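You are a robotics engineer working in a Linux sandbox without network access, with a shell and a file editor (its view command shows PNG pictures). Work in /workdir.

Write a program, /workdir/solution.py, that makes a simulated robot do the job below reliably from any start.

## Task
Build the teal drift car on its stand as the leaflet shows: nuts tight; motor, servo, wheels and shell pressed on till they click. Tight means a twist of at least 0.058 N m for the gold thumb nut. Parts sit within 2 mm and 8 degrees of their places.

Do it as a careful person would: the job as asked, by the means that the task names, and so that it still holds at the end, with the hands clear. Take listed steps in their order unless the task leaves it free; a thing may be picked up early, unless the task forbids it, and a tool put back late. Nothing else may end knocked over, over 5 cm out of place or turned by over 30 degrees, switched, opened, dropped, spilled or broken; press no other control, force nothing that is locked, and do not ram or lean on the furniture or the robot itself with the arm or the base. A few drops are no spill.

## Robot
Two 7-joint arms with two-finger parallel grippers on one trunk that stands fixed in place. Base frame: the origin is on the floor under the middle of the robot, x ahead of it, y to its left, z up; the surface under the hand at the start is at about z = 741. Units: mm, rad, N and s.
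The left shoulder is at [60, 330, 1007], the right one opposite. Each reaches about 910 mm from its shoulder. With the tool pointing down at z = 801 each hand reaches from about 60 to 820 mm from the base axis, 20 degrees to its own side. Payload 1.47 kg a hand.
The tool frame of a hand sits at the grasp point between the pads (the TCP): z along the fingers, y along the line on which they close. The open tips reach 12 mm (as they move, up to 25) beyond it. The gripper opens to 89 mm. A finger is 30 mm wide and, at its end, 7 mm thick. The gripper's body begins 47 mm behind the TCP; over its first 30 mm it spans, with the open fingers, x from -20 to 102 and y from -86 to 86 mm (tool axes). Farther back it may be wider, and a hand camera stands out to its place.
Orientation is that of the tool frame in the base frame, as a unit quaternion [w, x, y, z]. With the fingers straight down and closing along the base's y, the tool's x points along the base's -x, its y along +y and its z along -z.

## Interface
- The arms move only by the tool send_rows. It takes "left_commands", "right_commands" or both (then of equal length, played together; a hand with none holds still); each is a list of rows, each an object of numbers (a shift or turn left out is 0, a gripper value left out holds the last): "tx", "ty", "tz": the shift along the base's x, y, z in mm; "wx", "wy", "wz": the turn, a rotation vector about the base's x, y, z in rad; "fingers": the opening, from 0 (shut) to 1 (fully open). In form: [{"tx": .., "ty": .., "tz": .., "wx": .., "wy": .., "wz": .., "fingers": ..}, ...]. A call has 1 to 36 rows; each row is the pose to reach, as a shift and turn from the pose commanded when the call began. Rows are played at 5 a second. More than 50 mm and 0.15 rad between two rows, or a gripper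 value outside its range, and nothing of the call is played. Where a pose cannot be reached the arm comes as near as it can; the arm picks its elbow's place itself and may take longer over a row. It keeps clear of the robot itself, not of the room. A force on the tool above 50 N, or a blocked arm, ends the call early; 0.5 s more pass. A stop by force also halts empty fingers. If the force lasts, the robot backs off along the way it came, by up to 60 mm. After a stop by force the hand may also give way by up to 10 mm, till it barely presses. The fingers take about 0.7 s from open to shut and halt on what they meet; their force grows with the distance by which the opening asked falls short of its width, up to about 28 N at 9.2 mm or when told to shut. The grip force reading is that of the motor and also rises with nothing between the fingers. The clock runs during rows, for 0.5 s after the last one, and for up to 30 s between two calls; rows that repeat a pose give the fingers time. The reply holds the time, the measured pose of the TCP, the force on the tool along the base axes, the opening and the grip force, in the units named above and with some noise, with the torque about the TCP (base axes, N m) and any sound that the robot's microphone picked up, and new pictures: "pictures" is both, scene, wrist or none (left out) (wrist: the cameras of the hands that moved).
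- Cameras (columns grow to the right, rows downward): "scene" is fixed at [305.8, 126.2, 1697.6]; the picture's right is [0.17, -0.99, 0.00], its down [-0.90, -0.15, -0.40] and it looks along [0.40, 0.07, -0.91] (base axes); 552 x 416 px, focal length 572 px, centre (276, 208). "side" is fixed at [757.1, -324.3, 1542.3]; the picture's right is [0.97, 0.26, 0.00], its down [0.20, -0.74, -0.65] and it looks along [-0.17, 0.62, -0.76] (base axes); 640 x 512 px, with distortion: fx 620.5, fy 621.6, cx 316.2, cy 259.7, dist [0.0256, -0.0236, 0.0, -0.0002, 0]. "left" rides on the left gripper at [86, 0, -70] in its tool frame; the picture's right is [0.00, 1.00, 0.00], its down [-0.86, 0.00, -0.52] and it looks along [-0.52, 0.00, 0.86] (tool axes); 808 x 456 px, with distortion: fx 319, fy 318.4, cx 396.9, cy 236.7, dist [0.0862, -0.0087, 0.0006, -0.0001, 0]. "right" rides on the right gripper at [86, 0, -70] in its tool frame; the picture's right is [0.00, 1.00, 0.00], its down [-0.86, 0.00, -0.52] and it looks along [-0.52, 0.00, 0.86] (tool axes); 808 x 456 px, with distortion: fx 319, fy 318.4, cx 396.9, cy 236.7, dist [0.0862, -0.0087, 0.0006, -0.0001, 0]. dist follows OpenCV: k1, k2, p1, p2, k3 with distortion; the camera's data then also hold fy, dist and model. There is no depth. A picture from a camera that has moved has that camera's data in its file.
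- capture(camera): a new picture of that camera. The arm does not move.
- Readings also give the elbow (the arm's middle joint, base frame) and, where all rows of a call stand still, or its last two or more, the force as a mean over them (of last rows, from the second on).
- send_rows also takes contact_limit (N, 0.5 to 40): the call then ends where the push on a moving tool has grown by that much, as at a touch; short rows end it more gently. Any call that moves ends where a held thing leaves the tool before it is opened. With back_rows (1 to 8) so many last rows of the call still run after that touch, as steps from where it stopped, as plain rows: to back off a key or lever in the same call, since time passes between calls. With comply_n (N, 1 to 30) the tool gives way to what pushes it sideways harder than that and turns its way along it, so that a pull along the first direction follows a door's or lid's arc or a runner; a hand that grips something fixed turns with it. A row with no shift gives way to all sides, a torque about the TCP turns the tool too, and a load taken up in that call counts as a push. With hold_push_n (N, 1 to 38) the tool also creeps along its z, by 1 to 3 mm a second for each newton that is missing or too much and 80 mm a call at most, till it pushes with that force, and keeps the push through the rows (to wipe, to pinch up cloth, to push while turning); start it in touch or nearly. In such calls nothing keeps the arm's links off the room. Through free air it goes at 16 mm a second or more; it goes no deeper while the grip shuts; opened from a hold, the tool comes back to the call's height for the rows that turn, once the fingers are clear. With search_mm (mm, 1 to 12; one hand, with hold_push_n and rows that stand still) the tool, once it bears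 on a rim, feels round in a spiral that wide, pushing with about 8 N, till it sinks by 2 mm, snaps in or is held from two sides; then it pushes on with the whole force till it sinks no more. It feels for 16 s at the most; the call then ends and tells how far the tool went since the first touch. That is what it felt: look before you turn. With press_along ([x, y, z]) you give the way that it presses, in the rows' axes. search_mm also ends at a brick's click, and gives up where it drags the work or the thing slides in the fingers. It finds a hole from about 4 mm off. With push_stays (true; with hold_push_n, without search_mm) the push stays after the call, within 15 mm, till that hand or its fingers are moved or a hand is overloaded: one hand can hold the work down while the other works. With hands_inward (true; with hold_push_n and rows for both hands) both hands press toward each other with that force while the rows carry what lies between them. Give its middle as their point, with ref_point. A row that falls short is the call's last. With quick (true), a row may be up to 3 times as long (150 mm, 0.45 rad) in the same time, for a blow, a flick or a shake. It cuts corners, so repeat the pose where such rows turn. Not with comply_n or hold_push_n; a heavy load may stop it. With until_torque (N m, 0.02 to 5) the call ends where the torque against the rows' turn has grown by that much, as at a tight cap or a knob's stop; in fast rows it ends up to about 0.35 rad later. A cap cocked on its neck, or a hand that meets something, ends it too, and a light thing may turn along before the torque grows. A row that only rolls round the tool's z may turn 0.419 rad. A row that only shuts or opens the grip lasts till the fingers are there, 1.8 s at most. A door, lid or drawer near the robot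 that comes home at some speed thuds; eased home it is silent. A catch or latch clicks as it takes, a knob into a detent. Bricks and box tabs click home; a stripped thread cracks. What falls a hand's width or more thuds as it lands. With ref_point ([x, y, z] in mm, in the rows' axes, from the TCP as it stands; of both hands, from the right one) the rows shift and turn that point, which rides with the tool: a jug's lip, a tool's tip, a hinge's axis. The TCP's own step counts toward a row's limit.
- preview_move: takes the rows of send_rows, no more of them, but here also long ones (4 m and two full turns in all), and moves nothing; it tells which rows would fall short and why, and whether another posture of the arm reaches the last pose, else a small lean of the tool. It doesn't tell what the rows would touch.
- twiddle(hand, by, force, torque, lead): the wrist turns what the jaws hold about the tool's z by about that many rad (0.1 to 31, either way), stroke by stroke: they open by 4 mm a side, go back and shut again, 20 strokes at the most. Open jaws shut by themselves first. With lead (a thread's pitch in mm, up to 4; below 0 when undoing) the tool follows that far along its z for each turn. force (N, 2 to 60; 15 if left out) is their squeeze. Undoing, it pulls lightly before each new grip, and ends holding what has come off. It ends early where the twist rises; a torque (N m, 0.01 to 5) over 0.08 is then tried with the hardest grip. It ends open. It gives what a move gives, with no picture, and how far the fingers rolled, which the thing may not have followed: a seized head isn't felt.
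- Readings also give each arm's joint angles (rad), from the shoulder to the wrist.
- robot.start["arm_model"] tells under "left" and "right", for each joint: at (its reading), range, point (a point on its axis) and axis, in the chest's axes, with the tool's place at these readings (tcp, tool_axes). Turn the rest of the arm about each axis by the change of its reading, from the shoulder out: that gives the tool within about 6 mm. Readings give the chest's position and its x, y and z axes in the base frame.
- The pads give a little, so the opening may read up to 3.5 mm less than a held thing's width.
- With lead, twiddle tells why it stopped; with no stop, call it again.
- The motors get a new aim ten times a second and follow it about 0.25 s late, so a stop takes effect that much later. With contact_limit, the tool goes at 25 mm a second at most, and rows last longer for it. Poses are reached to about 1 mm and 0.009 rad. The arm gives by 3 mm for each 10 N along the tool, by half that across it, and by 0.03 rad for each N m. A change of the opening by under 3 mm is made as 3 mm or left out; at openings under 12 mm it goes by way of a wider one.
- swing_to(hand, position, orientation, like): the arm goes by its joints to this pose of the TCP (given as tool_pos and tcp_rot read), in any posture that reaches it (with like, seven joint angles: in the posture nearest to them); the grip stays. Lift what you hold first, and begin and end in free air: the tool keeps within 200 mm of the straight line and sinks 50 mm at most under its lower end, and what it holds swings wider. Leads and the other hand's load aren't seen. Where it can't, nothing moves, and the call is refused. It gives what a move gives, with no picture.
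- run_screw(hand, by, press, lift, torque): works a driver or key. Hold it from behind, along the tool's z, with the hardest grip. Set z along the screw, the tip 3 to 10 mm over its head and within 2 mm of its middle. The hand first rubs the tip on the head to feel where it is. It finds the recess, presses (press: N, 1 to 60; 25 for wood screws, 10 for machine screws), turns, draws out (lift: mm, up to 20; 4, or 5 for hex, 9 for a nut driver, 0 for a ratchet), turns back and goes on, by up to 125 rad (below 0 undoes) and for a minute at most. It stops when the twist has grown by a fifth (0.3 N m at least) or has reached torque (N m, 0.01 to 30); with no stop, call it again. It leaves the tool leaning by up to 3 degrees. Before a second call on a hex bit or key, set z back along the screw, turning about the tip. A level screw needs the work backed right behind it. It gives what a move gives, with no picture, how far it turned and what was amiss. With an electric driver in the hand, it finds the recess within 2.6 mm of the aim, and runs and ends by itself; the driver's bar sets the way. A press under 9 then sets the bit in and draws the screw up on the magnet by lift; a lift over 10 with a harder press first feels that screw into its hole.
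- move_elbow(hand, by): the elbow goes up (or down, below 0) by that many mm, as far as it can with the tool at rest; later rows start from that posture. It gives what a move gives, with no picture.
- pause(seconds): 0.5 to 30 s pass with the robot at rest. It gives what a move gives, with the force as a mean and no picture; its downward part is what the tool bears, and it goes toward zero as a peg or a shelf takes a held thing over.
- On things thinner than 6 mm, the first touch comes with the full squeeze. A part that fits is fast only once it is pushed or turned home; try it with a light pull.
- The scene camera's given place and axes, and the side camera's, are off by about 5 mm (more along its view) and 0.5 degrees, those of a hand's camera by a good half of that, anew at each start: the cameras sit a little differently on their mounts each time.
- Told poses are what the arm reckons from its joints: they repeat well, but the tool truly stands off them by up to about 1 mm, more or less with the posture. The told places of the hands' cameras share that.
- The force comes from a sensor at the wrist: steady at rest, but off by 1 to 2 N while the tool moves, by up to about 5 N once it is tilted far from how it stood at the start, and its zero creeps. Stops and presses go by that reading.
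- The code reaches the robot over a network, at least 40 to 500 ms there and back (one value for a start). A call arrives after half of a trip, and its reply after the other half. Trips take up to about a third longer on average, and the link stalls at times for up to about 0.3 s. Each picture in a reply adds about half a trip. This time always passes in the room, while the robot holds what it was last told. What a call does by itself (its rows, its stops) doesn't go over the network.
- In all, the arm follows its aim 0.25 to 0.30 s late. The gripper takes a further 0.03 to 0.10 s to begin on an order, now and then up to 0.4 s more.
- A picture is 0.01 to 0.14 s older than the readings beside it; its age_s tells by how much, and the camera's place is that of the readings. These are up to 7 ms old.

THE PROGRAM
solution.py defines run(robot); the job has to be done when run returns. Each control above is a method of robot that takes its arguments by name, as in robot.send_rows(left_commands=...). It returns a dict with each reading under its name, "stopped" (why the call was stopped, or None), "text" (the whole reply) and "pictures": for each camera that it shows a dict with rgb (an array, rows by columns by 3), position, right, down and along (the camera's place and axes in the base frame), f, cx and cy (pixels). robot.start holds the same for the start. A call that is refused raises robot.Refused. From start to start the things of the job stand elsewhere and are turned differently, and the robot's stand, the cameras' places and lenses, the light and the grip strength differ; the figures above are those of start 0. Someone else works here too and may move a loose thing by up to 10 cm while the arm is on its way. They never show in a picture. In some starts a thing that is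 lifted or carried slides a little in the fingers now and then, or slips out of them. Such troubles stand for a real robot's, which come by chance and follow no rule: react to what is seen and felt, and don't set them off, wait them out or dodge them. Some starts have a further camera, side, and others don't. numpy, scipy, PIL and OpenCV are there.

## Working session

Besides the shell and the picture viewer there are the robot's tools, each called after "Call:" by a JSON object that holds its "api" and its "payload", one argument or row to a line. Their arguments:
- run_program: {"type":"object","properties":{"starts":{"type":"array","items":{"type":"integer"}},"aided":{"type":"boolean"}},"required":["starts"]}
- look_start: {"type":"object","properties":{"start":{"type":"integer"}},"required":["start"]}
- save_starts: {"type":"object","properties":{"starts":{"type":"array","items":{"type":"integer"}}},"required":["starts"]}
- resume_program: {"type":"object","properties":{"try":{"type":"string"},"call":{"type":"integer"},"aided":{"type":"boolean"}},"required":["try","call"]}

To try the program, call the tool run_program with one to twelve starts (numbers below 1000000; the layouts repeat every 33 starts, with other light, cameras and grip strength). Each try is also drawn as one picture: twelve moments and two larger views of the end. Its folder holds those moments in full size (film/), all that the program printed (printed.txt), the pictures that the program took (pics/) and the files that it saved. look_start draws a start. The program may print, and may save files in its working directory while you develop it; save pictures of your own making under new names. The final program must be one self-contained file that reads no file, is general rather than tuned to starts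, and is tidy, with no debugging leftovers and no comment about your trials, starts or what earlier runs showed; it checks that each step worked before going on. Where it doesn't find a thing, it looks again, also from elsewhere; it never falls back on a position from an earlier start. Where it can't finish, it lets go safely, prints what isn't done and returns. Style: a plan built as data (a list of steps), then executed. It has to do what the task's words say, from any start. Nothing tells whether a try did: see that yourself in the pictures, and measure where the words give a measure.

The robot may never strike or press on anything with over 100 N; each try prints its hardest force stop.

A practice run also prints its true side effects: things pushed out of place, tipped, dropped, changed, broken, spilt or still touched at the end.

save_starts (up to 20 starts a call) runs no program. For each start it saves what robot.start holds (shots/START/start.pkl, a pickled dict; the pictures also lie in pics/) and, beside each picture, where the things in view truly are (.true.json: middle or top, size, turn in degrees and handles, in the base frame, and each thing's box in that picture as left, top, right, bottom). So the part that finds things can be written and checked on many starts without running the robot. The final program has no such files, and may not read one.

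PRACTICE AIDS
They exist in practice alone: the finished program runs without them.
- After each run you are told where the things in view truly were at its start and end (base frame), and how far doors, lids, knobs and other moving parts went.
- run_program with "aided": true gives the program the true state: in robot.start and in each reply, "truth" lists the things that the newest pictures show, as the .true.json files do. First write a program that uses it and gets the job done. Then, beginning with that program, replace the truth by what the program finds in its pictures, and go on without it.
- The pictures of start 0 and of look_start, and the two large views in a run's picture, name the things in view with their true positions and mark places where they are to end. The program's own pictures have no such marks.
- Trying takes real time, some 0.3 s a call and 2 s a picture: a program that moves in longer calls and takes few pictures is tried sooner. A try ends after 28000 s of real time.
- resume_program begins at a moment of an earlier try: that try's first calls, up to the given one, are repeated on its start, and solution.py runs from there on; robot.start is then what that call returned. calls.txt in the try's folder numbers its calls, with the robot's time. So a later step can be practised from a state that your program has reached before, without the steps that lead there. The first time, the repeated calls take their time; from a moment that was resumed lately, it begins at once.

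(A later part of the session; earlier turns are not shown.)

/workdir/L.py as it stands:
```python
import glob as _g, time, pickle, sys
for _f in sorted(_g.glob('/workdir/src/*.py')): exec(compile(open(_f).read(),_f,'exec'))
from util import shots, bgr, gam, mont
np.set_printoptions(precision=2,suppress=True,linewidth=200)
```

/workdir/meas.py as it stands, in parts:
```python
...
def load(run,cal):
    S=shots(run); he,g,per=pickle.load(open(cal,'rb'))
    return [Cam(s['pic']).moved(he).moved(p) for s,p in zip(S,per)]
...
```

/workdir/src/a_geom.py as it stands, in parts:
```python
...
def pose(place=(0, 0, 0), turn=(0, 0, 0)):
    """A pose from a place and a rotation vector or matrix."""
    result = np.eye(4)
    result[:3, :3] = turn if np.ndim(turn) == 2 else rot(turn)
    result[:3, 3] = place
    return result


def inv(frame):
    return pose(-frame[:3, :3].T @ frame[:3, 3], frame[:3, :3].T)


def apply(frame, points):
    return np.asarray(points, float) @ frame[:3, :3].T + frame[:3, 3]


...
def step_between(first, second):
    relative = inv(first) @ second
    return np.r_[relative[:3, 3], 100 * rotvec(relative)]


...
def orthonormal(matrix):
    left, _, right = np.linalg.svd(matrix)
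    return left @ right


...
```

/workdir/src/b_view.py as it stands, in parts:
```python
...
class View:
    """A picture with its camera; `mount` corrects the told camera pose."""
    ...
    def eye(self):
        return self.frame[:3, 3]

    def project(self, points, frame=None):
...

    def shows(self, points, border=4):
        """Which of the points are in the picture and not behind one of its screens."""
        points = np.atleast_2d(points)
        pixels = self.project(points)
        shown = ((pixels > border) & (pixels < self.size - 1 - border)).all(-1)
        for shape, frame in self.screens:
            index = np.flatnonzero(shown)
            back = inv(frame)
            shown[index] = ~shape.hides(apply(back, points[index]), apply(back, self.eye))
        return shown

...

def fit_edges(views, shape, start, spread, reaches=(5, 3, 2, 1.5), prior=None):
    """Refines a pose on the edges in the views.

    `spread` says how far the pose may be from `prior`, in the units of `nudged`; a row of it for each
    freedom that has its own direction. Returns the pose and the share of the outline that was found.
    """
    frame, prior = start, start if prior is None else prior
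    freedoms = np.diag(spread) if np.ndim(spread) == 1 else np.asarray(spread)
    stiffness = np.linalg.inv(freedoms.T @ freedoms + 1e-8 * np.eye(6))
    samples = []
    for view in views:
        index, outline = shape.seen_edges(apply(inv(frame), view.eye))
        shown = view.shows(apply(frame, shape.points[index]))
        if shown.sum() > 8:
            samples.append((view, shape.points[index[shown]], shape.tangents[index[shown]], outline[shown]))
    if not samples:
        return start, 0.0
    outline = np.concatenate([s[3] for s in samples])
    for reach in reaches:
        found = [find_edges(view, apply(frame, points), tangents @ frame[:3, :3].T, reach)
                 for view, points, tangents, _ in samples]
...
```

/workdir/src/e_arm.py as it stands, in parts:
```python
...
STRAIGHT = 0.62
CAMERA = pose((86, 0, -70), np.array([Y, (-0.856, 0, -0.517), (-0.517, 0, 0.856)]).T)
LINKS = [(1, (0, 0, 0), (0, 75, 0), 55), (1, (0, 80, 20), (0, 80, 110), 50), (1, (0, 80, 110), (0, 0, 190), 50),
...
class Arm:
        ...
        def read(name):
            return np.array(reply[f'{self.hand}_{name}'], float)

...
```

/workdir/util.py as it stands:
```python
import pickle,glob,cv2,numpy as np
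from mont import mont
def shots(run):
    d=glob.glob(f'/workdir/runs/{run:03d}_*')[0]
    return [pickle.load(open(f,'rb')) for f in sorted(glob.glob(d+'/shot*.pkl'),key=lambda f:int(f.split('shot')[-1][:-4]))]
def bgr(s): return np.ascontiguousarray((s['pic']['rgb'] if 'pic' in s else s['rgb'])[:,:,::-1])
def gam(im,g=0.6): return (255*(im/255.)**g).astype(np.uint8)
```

Call:
{"api": "run_program", "payload": {
  "starts": [9]
}}

```text
start 9: the program ran to its end; ended at 82 s after 63 calls; force stops 0; side effects: none; picture: runs/010_start9/film.png
truly, at the start (base frame, mm): green speed controller middle [702.0, 273.0, 747.0], turned 139.0 degrees; yellow battery middle [499.0, 123.0, 747.0], turned -172.0 degrees; pink foam bumper middle [636.0, 335.0, 747.0], turned -65.0 degrees; red top deck middle [761.0, -12.0, 754.0], turned -64.0 degrees; orange kit motor middle [627.0, 402.0, 750.0], turned -14.0 degrees; blue steering servo middle [564.0, 247.0, 749.0], turned -1.0 degrees; gold thumb nut middle [465.0, 87.0, 746.0], turned 121.0 degrees; gold thumb nut middle [772.0, 61.0, 748.0], turned 174.0 degrees; white-spoked kit wheel middle [626.0, 185.0, 758.0], turned 4.0 degrees; white-spoked kit wheel middle [670.0, 187.0, 758.0], turned 4.0 degrees; white-spoked kit wheel middle [547.0, 29.0, 758.0], turned -171.0 degrees; white-spoked kit wheel middle [590.0, 36.0, 758.0], turned -171.0 degrees; teal body shell middle [669.0, -159.0, 764.0], turned -155.0 degrees; green start lamp middle [540.0, -340.0, 755.0], turned -81.0 degrees; red start lamp middle [608.0, -310.0, 755.0], turned -84.0 degrees; wheel rack middle [568.0, 32.0, 746.0], turned -81.0 degrees
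truly, at the end (base frame, mm): green speed controller middle [702.0, 273.0, 747.0], turned 139.0 degrees; yellow battery middle [499.0, 123.0, 747.0], turned -172.0 degrees; pink foam bumper middle [636.0, 335.0, 747.0], turned -65.0 degrees; red top deck middle [761.0, -12.0, 754.0], turned -64.0 degrees; orange kit motor middle [627.0, 402.0, 750.0], turned -14.0 degrees; blue steering servo middle [564.0, 247.0, 749.0], turned -1.0 degrees; gold thumb nut middle [465.0, 87.0, 746.0], turned 121.0 degrees; gold thumb nut middle [772.0, 61.0, 748.0], turned 174.0 degrees; white-spoked kit wheel middle [626.0, 185.0, 758.0], turned 4.0 degrees; white-spoked kit wheel middle [670.0, 187.0, 758.0], turned 4.0 degrees; white-spoked kit wheel middle [547.0, 29.0, 758.0], turned -171.0 degrees; white-spoked kit wheel middle [590.0, 36.0, 758.0], turned -171.0 degrees; teal body shell middle [669.0, -159.0, 764.0], turned -155.0 degrees; kit chassis middle [655.0, 125.0, 810.0], turned -90.0 degrees; wheel rack middle [647.0, 186.0, 746.0], turned -86.0 degrees; deck rest middle [761.0, -12.0, 747.0], turned -64.0 degrees
0.1] err [0.2 0.8 0.1] rot aim [0. 0. 0.] rot err [ 2. -6.  4.]
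viax aim [690.15 125.   900.  ] tool [690.6 125.8 900.1] err [0.45 0.8  0.1 ] rot aim [0. 0. 0.] rot err [ 2. -6.  4.]
viax aim [690.3 125.  900. ] tool [690.7 125.8 900.1] err [0.4 0.8 0.1] rot aim [0. 0. 0.] rot err [ 2. -6.  4.]
viax aim [690.45 125.   900.  ] tool [690.9 125.9 900.2] err [0.45 0.9  0.2 ] rot aim [0. 0. 0.] rot err [ 2. -6.  4.]
viax aim [690.6 125.  900. ] tool [690.6 125.7 899.7] err [ 0.   0.7 -0.3] rot aim [0. 0. 0.] rot err [ 2. -6.  4.]
viax aim [690.75 125.   900.  ] tool [690.6 125.2 900. ] err [-0.15  0.2   0.  ] rot aim [0. 0. 0.] rot err [ 2. -8.  4.]
viax aim [690.9 125.  900. ] tool [690.7 125.3 900.3] err [-0.2  0.3  0.3] rot aim [0. 0. 0.] rot err [ 2. -8.  4.]
viax aim [691.05 125.   900.  ] tool [691.1 125.4 900.1] err [0.05 0.4  0.1 ] rot aim [0. 0. 0.] rot err [ 2. -8.  4.]
roty aim [690. 125. 900.] tool [690.1 125.5 900. ] err [0.1 0.5 0. ] rot aim [0. 0. 0.] rot err [ 2. -8.  4.]
roty aim [690. 125. 900.] tool [690.1 125.5 899.9] err [ 0.1  0.5 -0.1] rot aim [0. 2. 0.] rot err [ 2. -8.  4.]
roty aim [690. 125. 900.] tool [690.1 125.5 899.9] err [ 0.1  0.5 -0.1] rot aim [0. 4. 0.] rot err [  2.01 -10.     4.  ]
roty aim [690. 125. 900.] tool [690.1 125.6 899.9] err [ 0.1  0.6 -0.1] rot aim [0. 6. 0.] rot err [ 2.01 -2.    3.99]
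roty aim [690. 125. 900.] tool [690.1 125.7 900. ] err [0.1 0.7 0. ] rot aim [0. 8. 0.] rot err [ 2.02 -4.    3.99]
roty aim [690. 125. 900.] tool [690.1 125.7 900. ] err [0.1 0.7 0. ] rot aim [ 0. 10.  0.] rot err [ 2.02 -6.    3.99]
roty aim [690. 125. 900.] tool [690.1 125.7 900. ] err [0.1 0.7 0. ] rot aim [ 0. 12.  0.] rot err [ 2.02 -8.    3.99]
roty aim [690. 125. 900.] tool [690.3 125.6 900.1] err [0.3 0.6 0.1] rot aim [ 0. 14.  0.] rot err [-7.97 -4.    4.06]
swing aim [690. 125. 900.] tool [690.  125.7 900. ] err [0.  0.7 0. ] rot aim [0. 0. 0.] rot err [2. 4. 2.]
swing aim [690.2 125.  900. ] tool [689.9 125.4 900.1] err [-0.3  0.4  0.1] rot aim [0. 0. 0.] rot err [2. 2. 2.]
swing aim [690.4 125.  900. ] tool [689.9 125.4 900. ] err [-0.5  0.4  0. ] rot aim [0. 0. 0.] rot err [2. 4. 2.]
swing aim [690.6 125.  900. ] tool [690.9 124.9 899.8] err [ 0.3 -0.1 -0.2] rot aim [0. 0. 0.] rot err [2. 2. 2.]
swing aim [690.8 125.  900. ] tool [690.8 124.9 899.9] err [ 0.  -0.1 -0.1] rot aim [0. 0. 0.] rot err [2. 4. 2.]
swing aim [691. 125. 900.] tool [690.8 124.9 899.9] err [-0.2 -0.1 -0.1] rot aim [0. 0. 0.] rot err [2. 4. 2.]
```

```bash
cd /workdir && cat runs/010*/printed.txt | cut -c1-190
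```

```text
swing aim [689.4 124.4 900.1] tool [689.4 124.4 900.1] err [0. 0. 0.] rot aim [2. 4. 0.] rot err [0. 0. 0.]
rand aim [691.1  123.16 896.33] tool [692.  123.4 896. ] err [ 0.9   0.24 -0.33] rot aim [0. 0. 0.] rot err [ 2. -6. -2.]
rand aim [686.13 127.51 903.3 ] tool [686.8 127.9 902.8] err [ 0.67  0.39 -0.5 ] rot aim [0. 0. 0.] rot err [ 2. -6. -2.]
rand aim [690.85 126.84 900.35] tool [691.5 127.5 900.4] err [0.65 0.66 0.05] rot aim [0. 0. 0.] rot err [ 2. -6. -2.]
rand aim [693.48 127.53 896.02] tool [694.  128.4 896.2] err [0.52 0.87 0.18] rot aim [0. 0. 0.] rot err [ 2. -6. -2.]
rand aim [692.86 121.27 901.84] tool [693.6 121.9 902. ] err [0.74 0.63 0.16] rot aim [0. 0. 0.] rot err [ 2. -6. -2.]
rand aim [687.41 127.91 900.33] tool [687.5 128.4 900.5] err [0.09 0.49 0.17] rot aim [0. 0. 0.] rot err [ 2. -6. -2.]
rand aim [688.4  124.38 896.23] tool [688.9 125.1 896. ] err [ 0.5   0.72 -0.23] rot aim [0. 0. 0.] rot err [ 2. -6. -2.]
rand aim [686.99 126.36 901.18] tool [687.8 127.1 901. ] err [ 0.81  0.74 -0.18] rot aim [0. 0. 0.] rot err [ 2. -6. -2.]
rand aim [690.92 124.07 903.98] tool [691.2 124.8 903.4] err [ 0.28  0.73 -0.58] rot aim [0. 0. 0.] rot err [ 2. -6. -2.]
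rand aim [693.85 126.48 901.2 ] tool [694.5 127.1 900.8] err [ 0.65  0.62 -0.4 ] rot aim [0. 0. 0.] rot err [ 2. -6. -2.]
rand aim [691.51 124.11 897.08] tool [691.7 124.  897.4] err [ 0.19 -0.11  0.32] rot aim [0. 0. 0.] rot err [ 2. -6. -2.]
rand aim [691.77 125.2  898.48] tool [692.2 125.2 898.3] err [ 0.43 -0.   -0.18] rot aim [0. 0. 0.] rot err [ 2. -6. -2.]
rand aim [689.89 128.12 903.47] tool [689.9 128.2 903.1] err [ 0.01  0.08 -0.37] rot aim [0. 0. 0.] rot err [ 2. -6. -2.]
rand aim [688.86 125.57 898.57] tool [689.4 125.9 898.3] err [ 0.54  0.33 -0.27] rot aim [0. 0. 0.] rot err [ 2. -6. -2.]
rand aim [690.75 123.7  899.13] tool [690.7 123.5 899.3] err [-0.05 -0.2   0.17] rot aim [0. 0. 0.] rot err [ 2. -6. -2.]
rand aim [693.12 122.82 900.99] tool [694.  123.7 900.8] err [ 0.88  0.88 -0.19] rot aim [0. 0. 0.] rot err [ 2. -6. -2.]
rand aim [686.67 127.66 902.3 ] tool [686.7 128.3 902.5] err [0.03 0.64 0.2 ] rot aim [0. 0. 0.] rot err [ 2. -6. -2.]
rand aim [687.91 128.01 896.47] tool [688.2 128.2 896. ] err [ 0.29  0.19 -0.47] rot aim [0. 0. 0.] rot err [ 2. -6. -2.]
rand aim [688.69 122.2  899.6 ] tool [689.2 122.6 899.9] err [0.51 0.4  0.3 ] rot aim [0. 0. 0.] rot err [ 2. -8. -2.]
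rand aim [692.37 122.85 896.42] tool [692.7 123.4 896.7] err [0.33 0.55 0.28] rot aim [0. 0. 0.] rot err [ 2. -6. -2.]
rot aim [690. 125. 900.] tool [690.1 125.4 899.7] err [ 0.1  0.4 -0.3] rot aim [ -5.73 -18.09 -24.55] rot err [-2.29 -3.89 -3.45]
rot aim [690. 125. 900.] tool [690.3 125.4 899.8] err [ 0.3  0.4 -0.2] rot aim [  4.82 -12.08  10.32] rot err [-2.8  -1.93 -2.34]
rot aim [690. 125. 900.] tool [690.5 125.7 900. ] err [0.5 0.7 0. ] rot aim [-18.03  26.53  -8.09] rot err [-6.01 -4.52 -1.79]
rot aim [690. 125. 900.] tool [690.4 125.8 900.1] err [0.4 0.8 0.1] rot aim [-23.67   7.75  25.63] rot err [-0.24 -5.72  2.44]
rot aim [690. 125. 900.] tool [690.5 125.6 900. ] err [0.5 0.6 0. ] rot aim [-3.58 27.28 -0.01] rot err [-4.39 -5.27  2.08]
rot aim [690. 125. 900.] tool [690.2 125.7 899.8] err [ 0.2  0.7 -0.2] rot aim [-4.49  7.21 29.71] rot err [-3.47 -3.27 -1.69]
rot aim [690. 125. 900.] tool [690.4 125.5 900.1] err [0.4 0.5 0.1] rot aim [26.94 -2.4  15.46] rot err [-2.88 -7.63  0.43]
rot aim [690. 125. 900.] tool [690.4 125.7 900.1] err [0.4 0.7 0.1] rot aim [-0.15  1.76 17.15] rot err [-1.81 -3.77  0.85]
rot aim [690. 125. 900.] tool [690.4 125.5 900. ] err [0.4 0.5 0. ] rot aim [-5.12 14.07 12.67] rot err [-2.83 -4.08  3.36]
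rot aim [690. 125. 900.] tool [690.4 125.5 900.8] err [0.4 0.5 0.8] rot aim [ 25.92 -23.1   13.74] rot err [-3.82 -8.87 -3.9 ]
rot aim [690. 125. 900.] tool [690.6 125.4 900. ] err [0.6 0.4 0. ] rot aim [ 25.65  28.08 -29.12] rot err [-1.64 -2.1   3.12]
rot aim [690. 125. 900.] tool [690.6 125.4 900.2] err [0.6 0.4 0.2] rot aim [21.82 28.87 27.43] rot err [ 0.2  -4.83 -3.49]
via aim [690. 125. 900.] tool [690.  125.4 900.1] err [0.  0.4 0.1] rot aim [0. 0. 0.] rot err [ 2. -6.  4.]
via aim [690.15 125.   900.  ] tool [690.9 125.9 900.1] err [0.75 0.9  0.1 ] rot aim [0. 0. 0.] rot err [ 2. -6.  4.]
via aim [690.3 125.  900. ] tool [690.8 125.9 900.3] err [0.5 0.9 0.3] rot aim [0. 0. 0.] rot err [ 2. -6.  4.]
via aim [690.45 125.   900.  ] tool [690.9 125.9 899.9] err [ 0.45  0.9  -0.1 ] rot aim [0. 0. 0.] rot err [ 2. -6.  4.]
via aim [690.6 125.  900. ] tool [690.8 125.9 900.2] err [0.2 0.9 0.2] rot aim [0. 0. 0.] rot err [ 2. -6.  4.]
via aim [690.75 125.   900.  ] tool [690.9 125.9 900.1] err [0.15 0.9  0.1 ] rot aim [0. 0. 0.] rot err [ 2. -6.  4.]
via aim [690.9 125.  900. ] tool [691.4 126.  900.2] err [0.5 1.  0.2] rot aim [0. 0. 0.] rot err [ 2. -6.  4.]
via aim [691.05 125.   900.  ] tool [691.4 125.8 899.9] err [ 0.35  0.8  -0.1 ] rot aim [0. 0. 0.] rot err [ 2. -6.  4.]
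viax aim [690. 125. 900.] tool [690.2 125.8 900.1] err [0.2 0.8 0.1] rot aim [0. 0. 0.] rot err [ 2. -6.  4.]
viax aim [690.15 125.   900.  ] tool [690.6 125.8 900.1] err [0.45 0.8  0.1 ] rot aim [0. 0. 0.] rot err [ 2. -6.  4.]
viax aim [690.3 125.  900. ] tool [690.7 125.8 900.1] err [0.4 0.8 0.1] rot aim [0. 0. 0.] rot err [ 2. -6.  4.]
viax aim [690.45 125.   900.  ] tool [690.9 125.9 900.2] err [0.45 0.9  0.2 ] rot aim [0. 0. 0.] rot err [ 2. -6.  4.]
viax aim [690.6 125.  900. ] tool [690.6 125.7 899.7] err [ 0.   0.7 -0.3] rot aim [0. 0. 0.] rot err [ 2. -6.  4.]
viax aim [690.75 125.   900.  ] tool [690.6 125.2 900. ] err [-0.15  0.2   0.  ] rot aim [0. 0. 0.] rot err [ 2. -8.  4.]
viax aim [690.9 125.  900. ] tool [690.7 125.3 900.3] err [-0.2  0.3  0.3] rot aim [0. 0. 0.] rot err [ 2. -8.  4.]
viax aim [691.05 125.   900.  ] tool [691.1 125.4 900.1] err [0.05 0.4  0.1 ] rot aim [0. 0. 0.] rot err [ 2. -8.  4.]
roty aim [690. 125. 900.] tool [690.1 125.5 900. ] err [0.1 0.5 0. ] rot aim [0. 0. 0.] rot err [ 2. -8.  4.]
roty aim [690. 125. 900.] tool [690.1 125.5 899.9] err [ 0.1  0.5 -0.1] rot aim [0. 2. 0.] rot err [ 2. -8.  4.]
roty aim [690. 125. 900.] tool [690.1 125.5 899.9] err [ 0.1  0.5 -0.1] rot aim [0. 4. 0.] rot err [  2.01 -10.     4.  ]
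roty aim [690. 125. 900.] tool [690.1 125.6 899.9] err [ 0.1  0.6 -0.1] rot aim [0. 6. 0.] rot err [ 2.01 -2.    3.99]
roty aim [690. 125. 900.] tool [690.1 125.7 900. ] err [0.1 0.7 0. ] rot aim [0. 8. 0.] rot err [ 2.02 -4.    3.99]
roty aim [690. 125. 900.] tool [690.1 125.7 900. ] err [0.1 0.7 0. ] rot aim [ 0. 10.  0.] rot err [ 2.02 -6.    3.99]
roty aim [690. 125. 900.] tool [690.1 125.7 900. ] err [0.1 0.7 0. ] rot aim [ 0. 12.  0.] rot err [ 2.02 -8.    3.99]
roty aim [690. 125. 900.] tool [690.3 125.6 900.1] err [0.3 0.6 0.1] rot aim [ 0. 14.  0.] rot err [-7.97 -4.    4.06]
swing aim [690. 125. 900.] tool [690.  125.7 900. ] err [0.  0.7 0. ] rot aim [0. 0. 0.] rot err [2. 4. 2.]
swing aim [690.2 125.  900. ] tool [689.9 125.4 900.1] err [-0.3  0.4  0.1] rot aim [0. 0. 0.] rot err [2. 2. 2.]
swing aim [690.4 125.  900. ] tool [689.9 125.4 900. ] err [-0.5  0.4  0. ] rot aim [0. 0. 0.] rot err [2. 4. 2.]
swing aim [690.6 125.  900. ] tool [690.9 124.9 899.8] err [ 0.3 -0.1 -0.2] rot aim [0. 0. 0.] rot err [2. 2. 2.]
swing aim [690.8 125.  900. ] tool [690.8 124.9 899.9] err [ 0.  -0.1 -0.1] rot aim [0. 0. 0.] rot err [2. 4. 2.]
swing aim [691. 125. 900.] tool [690.8 124.9 899.9] err [-0.2 -0.1 -0.1] rot aim [0. 0. 0.] rot err [2. 4. 2.]
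```

```bash
cd /workdir
python3 -c "
import pickle,numpy as np
np.set_printoptions(precision=3,suppress=True,linewidth=200)
L=pickle.load(open('runs/010_start9/log.pkl','rb'))
P=np.array([l[2]['left_tool_pos'] for l in L[1:21]+L[33:49]])
g=np.arange(-2.2,2.2,0.025)
K=np.stack(np.meshgrid(g,g,g[g>-0.01],indexing='ij'),-1).reshape(-1,3); K=K[np.linalg.norm(K,axis=1)>0.4]
S=np.zeros(len(K),complex)
for p in P[:20]: S+=np.exp(2j*np.pi*K@(p-P[0]))
S=abs(S)/20
for n in range(8):
    i=S.argmax(); print(K[i],np.linalg.norm(K[i]),S[i], abs(np.exp(2j*np.pi*P[20:]@K[i]).mean())); S[np.linalg.norm(K-K[i],axis=1)<0.3]=0
Q=np.array([l[2]['left_joint angles'] for l in L[1:21]]); print(np.degrees(Q).round(2))
"
```

```text
[1.275 1.225 1.95 ] 2.6322518876429513 0.7676780190434462 0.078763582530234
[ 1.575 -0.7    1.225] 2.1145330453790345 0.7351123296778869 0.41054113926060165
[ 0.325 -1.8    1.45 ] 2.3341218905618364 0.7300320838160405 0.511335212182376
[2.1   1.45  0.475] 2.595789860524131 0.7256372743162058 0.22961001785908366
[-0.45  -2.075  0.725] 2.243602014618456 0.7105119545932115 0.15140692441556527
[-1.    -1.275  1.075] 1.9445436482630039 0.7104724873969301 0.3059102663832924
[-0.275  0.625  1.725] 1.8552290963651745 0.7077329709409876 0.3441426632289949
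[1.65  0.7   1.575] 2.3860270325375392 0.6973708505099463 0.2203641010177374
[[19.08 43.2  -1.6  66.41  0.92 70.07 17.59]
 [19.02 41.31 -1.6  68.53  0.92 69.9  17.42]
 [18.79 42.63 -1.6  66.69  0.92 70.42 17.3 ]
 [18.68 43.32 -1.6  66.29  0.92 70.07 17.07]
 [19.19 43.6  -1.49 64.8   0.92 71.28 17.7 ]
 [18.91 41.48 -1.6  68.58  0.92 69.61 17.3 ]
 [19.08 42.28 -1.49 67.9   0.92 69.5  17.59]
 [18.91 41.71 -1.49 68.18  0.92 69.79 17.42]
 [19.02 42.69 -1.49 66.18  0.92 70.87 17.48]
 [18.79 43.37 -1.49 65.32  0.92 70.99 17.3 ]
 [19.08 43.2  -1.49 66.29  0.92 70.19 17.59]
 [19.02 43.09 -1.49 66.41  0.92 70.3  17.48]
 [18.79 42.11 -1.49 67.21  0.92 70.47 17.3 ]
 [19.02 42.28 -1.49 67.61  0.8  69.79 17.48]
 [19.08 42.8  -1.49 66.58  0.8  70.3  17.7 ]
 [19.02 43.72 -1.49 64.92  0.92 71.1  17.59]
 [18.91 41.31 -1.49 68.58  0.8  69.79 17.42]
 [18.79 41.88 -1.49 68.58  0.8  69.21 17.42]
 [19.19 42.51 -1.38 67.09  0.8  70.19 17.82]
 [19.02 43.49 -1.38 65.89  0.8  70.42 17.59]]
```

```bash
cd /workdir
python3 - <<'EOF'
import re
p='/workdir/src/b_view.py'; s=open(p).read()
s=s.replace('''    def shows(self, points, border=4):
        """Which of the points are in the picture and not behind one of its screens."""
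        points = np.atleast_2d(points)
        pixels = self.project(points)
        shown = ((pixels > border) & (pixels < self.size - 1 - border)).all(-1)
        for shape, frame in self.screens:''','''    def shows(self, points, screens=()):
        """Which of the points are in the picture and not behind one of these screens or of its own."""
        points = np.atleast_2d(points)
        pixels = self.project(points)
        shown = ((pixels > 4) & (pixels < self.size - 5)).all(-1)
        for shape, frame in [*self.screens, *screens]:''')
s=s.replace('def fit_edges(views, shape, start, spread, reaches=(5, 3, 2, 1.5), prior=None):','def fit_edges(views, shape, start, spread, screens=(), reaches=(5, 3, 2, 1.5), prior=None):')
s=s.replace("shown = view.shows(apply(frame, shape.points[index]))","shown = view.shows(apply(frame, shape.points[index]), screens)")
s=s.replace('''def fit_edges(''','''def freedoms(axes, spread):
    """A spread given in some frame as rows for `fit_edges`; `axes` is the part's pose in that frame."""
    return np.diag(spread) @ np.kron(np.eye(2), axes[:3, :3])


def fit_edges(''')
s=s.replace('''    freedoms = np.diag(spread) if np.ndim(spread) == 1 else np.asarray(spread)
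    stiffness = np.linalg.inv(freedoms.T @ freedoms + 1e-8 * np.eye(6))''','''    rows = np.diag(spread) if np.ndim(spread) == 1 else spread
    stiffness = np.linalg.inv(rows.T @ rows + 1e-8 * np.eye(6))''')
open(p,'w').write(s)
p='/workdir/src/e_arm.py'; s=open(p).read()
s=s.replace("CAMERA = pose((86, 0, -70), np.array([Y, (-0.856, 0, -0.517), (-0.517, 0, 0.856)]).T)","CAMERA = pose((86, 0, -70), orthonormal(np.array([Y, (-0.856, 0, -0.517), (-0.517, 0, 0.856)]).T))")
open(p,'w').write(s)
EOF
python3 -c "
exec(open('L.py').read())
np.set_printoptions(precision=4)
for s in (0,1,9,20):
  st=pickle.load(open(f'shots/{s}/start.pkl','rb'))
  for h in ('left','right'):
    m=st['arm_model'][h]; T=pose(np.array(m['tcp'])+[0,0,1007],orthonormal(np.array(m['tool_axes']).T)); T2=pose(st[h+'_tool_pos'],Rotation.from_quat(np.roll(st[h+'_tcp_rot'],-1)).as_matrix())
    v=View(st['pictures'][h]); print(s,h,step_between(CAMERA,inv(T)@v.told),(inv(T)@v.told)[:3,3],(inv(T2)@v.told)[:3,3], (inv(T)@v.told)[:3,2])
"
```

```text
0 left [ 0.0021 -0.3807  0.0903  0.0164  0.1299  0.0307] [ 86.2792   0.0021 -69.7259] [ 86.1002   0.0278 -69.9   ] [-0.5169  0.0013  0.8561]
0 right [ 0.681  -0.6026 -0.5772  0.0383  0.1252  0.0285] [ 86.8142   0.681  -70.1826] [ 86.8   0.6 -70.2] [-0.5167  0.0013  0.8562]
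1 left [ 0.0947 -0.6765  0.0991 -0.0229  0.0027 -0.0428] [ 86.5278   0.0947 -69.5654] [ 86.4  -0.1 -69.6] [-0.5172  0.      0.8559]
1 right [ 0.7005  0.15    0.0445 -0.0202  0.0123 -0.0253] [ 85.8487   0.7005 -70.0395] [ 85.8992   0.4718 -70.3   ] [-0.5172  0.0001  0.8559]
9 left [ 0.0574 -0.3389  0.0753 -0.0106 -0.0161 -0.014 ] [ 86.2512   0.0574 -69.7604] [ 86.2  -0.1 -69.7] [-0.5171 -0.0002  0.8559]
9 right [-0.3165 -0.4732 -0.3924  0.0123 -0.0237 -0.0041] [ 86.6079  -0.3165 -70.0913] [ 86.601   -0.4268 -70.1   ] [-0.5169 -0.0002  0.8561]
20 left [-0.0725 -0.3028  0.2945  0.0312 -0.0111 -0.0359] [ 86.107   -0.0725 -69.5914] [ 86.    0.  -69.6] [-0.5167 -0.0001  0.8562]
20 right [-0.5367 -0.6639 -0.421   0.0423 -0.0231 -0.0167] [ 86.7859  -0.5367 -70.0172] [ 86.7  -0.6 -70.1] [-0.5166 -0.0002  0.8562]
```

```bash
cd /workdir && python3 -c "
exec(open('L.py').read())
for run in (5,6,8):
  print(run)
  for s in shots(run):
    h=s['cam']; v=View(s['pic']); T=pose(s[h+'_tool_pos'],Rotation.from_quat(np.roll(s[h+'_tcp_rot'],-1)).as_matrix())
    rel=inv(T)@v.told; d=v.told[:3,3]-apply(T,(86,0,-70))
    print(h,T[:3,3],'tool axes',rel[:3,3]-(86,0,-70),'base',d,'rot',step_between(CAMERA,rel)[3:],np.array(s[h+'_joint angles']))
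"
```

```text
5
left [655.1 125.  950. ] tool axes [ 0.4  -0.07  0.4 ] base [ 0.4   0.07 -0.4 ] rot [-0.01 -0.01  0.01] [ 0.32  0.57  0.01  1.3  -0.01  1.27  0.34]
left [655.2 125.1 869.7] tool axes [ 0.3  -0.07  0.1 ] base [ 0.3   0.07 -0.1 ] rot [-0.   -0.02  0.02] [ 0.32  0.63  0.01  1.44 -0.01  1.07  0.34]
left [594.9 125.5 860.2] tool axes [ 0.6  -0.07  0.3 ] base [ 0.6   0.07 -0.3 ] rot [-0.01 -0.01 -0.01] [ 0.35  0.45  0.02  1.75 -0.01  0.94  0.37]
left [539.8 124.5 815.1] tool axes [ 0.4  -0.07  0.4 ] base [ 0.4   0.07 -0.4 ] rot [-0.02  0.    0.03] [ 0.37  0.38  0.04  2.02 -0.02  0.75  0.42]
left [604.4  58.9 815. ] tool axes [0.7  0.44 0.19] base [ 0.44  0.7  -0.19] rot [-0.13 -0.08  0.2 ] [ 0.58  0.64 -0.15  1.61  0.11  0.91  1.97]
left [655.   60.5 814.6] tool axes [0.21 0.1  0.33] base [ 0.1   0.2  -0.33] rot [-0.03 -0.09  0.  ] [ 0.53  0.79 -0.14  1.34  0.13  1.02  1.93]
left [705.3  60.1 815.6] tool axes [ 0.2  -0.    0.13] base [-0.    0.2  -0.13] rot [-0.01 -0.09  0.02] [ 0.46  1.01 -0.14  0.94  0.13  1.19  1.91]
left [705.4 125.4 860.3] tool axes [0.6  0.2  0.74] base [ 0.2   0.6  -0.74] rot [-0.16 -0.05  0.08] [ 0.4   0.85 -0.16  1.1   0.13  1.2   1.82]
left [655.6 125.2 859.5] tool axes [ 0.1  -0.1   0.54] base [-0.1   0.1  -0.54] rot [-0.18 -0.07  0.06] [ 0.46  0.65 -0.17  1.45  0.12  1.06  1.84]
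left [604.4 124.8 860.7] tool axes [0.21 0.2  0.59] base [ 0.2   0.21 -0.59] rot [-0.07  0.09  0.12] [ 0.5   0.48 -0.17  1.71  0.11  0.95  1.86]
left [614.6 125.4 861.6] tool axes [0.19 0.5  0.03] base [ 0.5   0.12 -0.15] rot [ 0.11 -0.18  0.05] [0.11 0.49 0.04 1.81 0.87 0.94 1.15]
left [695.1 125.1 862.3] tool axes [0.23 0.2  0.39] base [ 0.2  -0.08 -0.45] rot [ 0.11 -0.18  0.05] [0.1  0.74 0.03 1.4  0.79 1.07 1.26]
left [654.5 124.1 870.6] tool axes [ 0.21 -0.21  0.53] base [ 0.    0.3  -0.53] rot [-0.08  0.08  0.06] [ 0.42  0.63 -0.12  1.44  0.08  1.07  1.07]
left [655.7 124.8 870.4] tool axes [0.37 0.04 0.27] base [-0.23  0.29 -0.28] rot [ 0.15 -0.09 -0.02] [ 0.62  0.67 -0.39  1.43  0.27  1.1   2.54]
left [605.2 189.8 815.1] tool axes [0.4  0.04 0.3 ] base [-0.04 -0.4  -0.3 ] rot [-0.08 -0.09  0.12] [ 0.06  0.5   0.22  1.83 -0.14  0.83 -1.22]
left [654.7 190.6 815.1] tool axes [0.3  0.14 0.5 ] base [-0.14 -0.3  -0.5 ] rot [-0.06 -0.12  0.13] [ 0.09  0.65  0.17  1.59 -0.13  0.92 -1.26]
left [705.4 189.8 815.1] tool axes [ 0.2  -0.28  0.3 ] base [ 0.28 -0.2  -0.3 ] rot [-0.01 -0.01  0.09] [ 0.1   0.82  0.16  1.29 -0.14  1.03 -1.29]
left [704.2 123.9 859.7] tool axes [-0.1   0.05  0.6 ] base [-0.05  0.1  -0.6 ] rot [ 0.01 -0.06  0.07] [ 0.2   0.85  0.18  1.1  -0.15  1.2  -1.2 ]
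left [655.1 124.9 860. ] tool axes [ 0.1  -0.01  0.5 ] base [ 0.01 -0.1  -0.5 ] rot [ 0.04 -0.01  0.15] [ 0.18  0.65  0.2   1.45 -0.14  1.06 -1.16]
left [604.6 125.4 860.1] tool axes [ 0.1  -0.14  0.1 ] base [ 0.14 -0.1  -0.1 ] rot [ 0.   -0.04  0.14] [ 0.17  0.49  0.22  1.71 -0.13  0.95 -1.13]
left [614.9 124.6 862.1] tool axes [ 0.1  -0.35 -0.08] base [ 0.35 -0.13 -0.  ] rot [ 0.09 -0.13 -0.07] [ 0.55  0.84  0.04  1.18 -0.59  1.57 -0.84]
left [654.5 124.8 869.7] tool axes [ 0.48 -0.17  0.19] base [ 0.46 -0.22 -0.19] rot [ 0.08 -0.06  0.16] [ 0.25  0.63  0.11  1.44 -0.08  1.07 -0.41]
left [655.1 125.  869.4] tool axes [ 0.27 -0.01  0.29] base [-0.19 -0.2  -0.29] rot [0.01 0.04 0.21] [ 0.05  0.67  0.39  1.42 -0.27  1.1  -1.87]
left [625.5 125.3 865.2] tool axes [0.5  0.14 0.21] base [-0.19  0.22 -0.49] rot [-0.02 -0.13 -0.06] [ 0.35  0.37  0.16  2.17  1.02 -0.17  2.2 ]
6
left [622.7 402.7 864.8] tool axes [ 0.03 -0.35 -0.07] base [0.35 0.06 0.07] rot [ 0.1  -0.06  0.02] [-0.11  0.42 -0.02  1.79  0.    0.92 -1.46]
left [624.5 392.  789.9] tool axes [ 0.26 -0.1   0.34] base [ 0.08 -0.12 -0.42] rot [ 0.01 -0.12 -0.03] [ 0.1   0.53 -0.11  1.92 -0.61  0.68 -1.32]
left [636.5 399.5 789.4] tool axes [ 0.41 -0.12  0.49] base [ 0.19  0.08 -0.62] rot [-0.08  0.08  0.03] [ 0.04  0.96 -0.19  1.09  0.01  1.51 -0.34]
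left [576.3 404.6 869.1] tool axes [-0.07 -0.08  0.34] base [-0.04  0.12 -0.34] rot [0.32 0.65 0.25] [ 0.1   0.27 -0.24  2.    0.01  0.84 -0.43]
left [575.5 334.9 789.9] tool axes [ 0.2  -0.03  0.4 ] base [ 0.2   0.03 -0.4 ] rot [-0.04 -0.05 -0.04] [ 0.17  0.41 -0.19  2.05  0.12  0.68 -0.1 ]
left [637.5 338.6 821.4] tool axes [0.36 0.57 0.46] base [ 0.57  0.13 -0.57] rot [-0.08 -0.19  0.16] [ 0.05  0.61 -0.26  1.67  0.67  1.07  1.  ]
left [644.6 339.7 790.1] tool axes [0.53 0.18 0.65] base [ 0.26 -0.08 -0.81] rot [-0.08 -0.21  0.08] [-0.01  0.97 -0.13  1.07  0.25  1.52  0.27]
left [663.3 226.1 794.7] tool axes [ 0.33 -0.09  0.19] base [ 0.14  0.31 -0.19] rot [0.02 0.02 0.11] [ 0.35  0.69 -0.23  1.59  0.18  0.89  0.93]
left [669.6 228.  863.6] tool axes [0.14 0.05 0.4 ] base [ 0.11  0.06 -0.41] rot [0.1  0.04 0.16] [-0.22  0.68  0.5   1.46 -0.3   1.11  1.19]
left [564.5 246.9 789.9] tool axes [0.2  0.   0.08] base [ 0.    0.2  -0.08] rot [-0.01 -0.04  0.02] [-0.18  0.43  0.36  2.06 -0.23  0.69  1.89]
left [557.  253.8 790.8] tool axes [0.01 0.2  0.05] base [ 0.15  0.13 -0.05] rot [ 0.08 -0.09 -0.  ] [-0.39  0.33  0.54  2.37  0.66  0.18  1.81]
left [498.4  62.1 789.9] tool axes [0.1  0.4  0.38] base [ 0.4   0.1  -0.38] rot [0.02 0.06 0.12] [ 0.06  0.46  0.5   2.05 -0.33  0.71  2.35]
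left [498.4 132.9 789.4] tool axes [0.33 0.04 0.09] base [ 0.04  0.26 -0.22] rot [-0.02 -0.09  0.06] [-0.36  0.37  0.67  2.31  0.45  0.45  1.45]
left [498.3 112.8 789.8] tool axes [0.34 0.07 0.65] base [-0.07 -0.03 -0.74] rot [-0.03 -0.1   0.07] [-0.05  0.66  0.77  1.87 -0.83  1.25 -0.44]
left [567.1  52.2 799.2] tool axes [ 0.1 -0.1  0.2] base [ 0.1 -0.1 -0.2] rot [ 0.07 -0.12  0.08] [-0.2   0.77  0.85  1.73 -0.69  0.96 -0.64]
left [568.8  21.4 799.1] tool axes [ 0.37 -0.25  0.36] base [ 0.27 -0.14 -0.49] rot [-0.04 -0.03  0.09] [ 0.28  1.    0.65  1.17 -0.79  1.55 -0.43]
left [559.5  26.3 799.9] tool axes [ 0.05 -0.37  0.34] base [ 0.31 -0.22 -0.33] rot [ 0.05 -0.06  0.1 ] [ 0.01  0.74  0.81  1.78 -1.14  1.07 -1.07]
left [743.3  25.2 799.6] tool axes [ 0.24 -0.17  0.34] base [ 0.31 -0.25 -0.21] rot [-0.03  0.12  0.14] [-0.13  1.17  0.84  1.16 -0.6   0.76 -0.55]
left [723.3   1.4 799.8] tool axes [0.28 0.33 0.24] base [ 0.22 -0.44 -0.1 ] rot [-0.03 -0.05  0.12] [ 0.13  0.94  0.45  1.37 -0.73  0.54  0.55]
left [760.2 -12.  799.6] tool axes [0.38 0.04 0.26] base [ 0.45 -0.04 -0.03] rot [-0.01 -0.04  0.1 ] [ 0.33  1.04  0.27  1.12 -0.79  0.64  0.97]
8
left [727.6 125.2 834.8] tool axes [0.44 0.11 0.57] base [ 0.44 -0.11 -0.57] rot [-0.07 -0.03  0.05] [ 0.31  0.99 -0.03  0.93  0.02  1.22  0.29]
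left [729.7 123.6 826.3] tool axes [0.44 0.05 0.33] base [ 0.45 -0.05 -0.33] rot [0.05 0.1  0.24] [ 0.31  1.   -0.02  0.94  0.02  1.19  0.29]
left [700.9 157.7 826.2] tool axes [0.48 0.05 0.28] base [ 0.48 -0.04 -0.28] rot [-0.21 -0.09 -0.04] [ 0.29  0.83 -0.04  1.22  0.01  1.1   0.27]
right [ 684.3 -191.7  859.4] tool axes [ 0.53 -0.56 -0.9 ] base [-0.51 -0.29  1.03] rot [0.03 0.11 0.25] [ 0.04  0.9   0.01  1.06  0.48  1.44 -2.18]
right [ 650.7 -159.4  855.5] tool axes [ 0.94 -0.18  0.08] base [-0.93 -0.18 -0.14] rot [-0.22  0.06 -0.2 ] [ 0.27  0.55  0.02  1.62 -0.03  0.9  -2.83]
right [ 643.5 -182.   851.2] tool axes [ 1.26 -0.28 -0.04] base [-0.46 -1.19 -0.23] rot [ 0.13 -0.08  0.  ] [ 0.25  0.43 -0.03  1.9   0.19  0.59  2.25]
right [ 669.  -185.3  853.3] tool axes [ 0.92  0.64 -0.1 ] base [-0.64 -0.93 -0.04] rot [ 0.06 -0.12  0.28] [0.17 0.62 0.01 1.52 0.18 0.98 1.66]
right [ 647.9 -142.4  853.2] tool axes [-0.05 -0.6  -0.16] base [-0.5  -0.36  0.11] rot [-0.01 -0.24  0.14] [ 0.3   0.53  0.05  1.7  -0.2   0.81 -1.68]
right [ 675.8 -159.2  866.1] tool axes [-0.26  0.45  0.04] base [-0.25 -0.45 -0.06] rot [-0.08 -0.07 -0.09] [ 0.28  0.59 -0.01  1.54 -0.03  0.9   0.3 ]
right [ 669.3 -134.6  863.2] tool axes [-0.28 -0.49 -0.13] base [-0.49 -0.27  0.14] rot [ 0.04 -0.21  0.16] [ 0.31  0.7   0.02  1.35 -0.09  1.12 -1.2 ]
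right [ 668.8 -158.7  775.1] tool axes [ 0.3   0.58 -0.41] base [-0.4  -0.52  0.41] rot [-0.13 -0.    0.01] [ 0.29  0.78 -0.02  1.48  0.01  0.89  1.4 ]
right [ 669.7 -158.6  775.8] tool axes [ 0.25  0.79 -0.25] base [-0.61 -0.57  0.25] rot [ 0.05 -0.06  0.02] [ 0.28  0.78 -0.01  1.47  0.01  0.89  1.4 ]
right [ 668.6 -159.2  900.8] tool axes [0.69 1.18 0.86] base [-0.78 -1.12 -0.87] rot [-0.13 -0.    0.09] [ 0.29  0.61 -0.02  1.39  0.02  1.14  1.4 ]
right [ 599.6  -49.5 1000.1] tool axes [ 0.43  0.31 -0.77] base [ 0.43 -0.83  0.12] rot [-0.04  0.03  0.05] [ 0.15  0.34  0.02  1.79  1.18  1.16 -0.43]
left [ 599.6   95.9 1037.7] tool axes [0.69 0.15 0.35] base [ 0.15  0.06 -0.77] rot [-0.02 -0.01 -0.03] [ 0.11  0.27 -0.04  1.77  1.11  1.28  1.19]
left [599.5  74.  999. ] tool axes [0.73 0.33 0.26] base [ 0.33 -0.1  -0.77] rot [-0.02  0.1  -0.08] [0.03 0.42 0.03 1.84 1.43 1.39 0.9 ]
left [554.8  85.4 983.9] tool axes [0.77 0.54 0.18] base [ 0.43  0.07 -0.86] rot [-0.   -0.09 -0.09] [-0.05  0.64  0.04  1.97 -1.42 -1.29 -2.48]Traceback (most recent call last):
  File "<string>", line 6, in <module>
    h=s['cam']; v=View(s['pic']); T=pose(s[h+'_tool_pos'],Rotation.from_quat(np.roll(s[h+'_tcp_rot'],-1)).as_matrix())
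                                         ~^^^^^^^^^^^^^^^
KeyError: 'scene_tool_pos'
```

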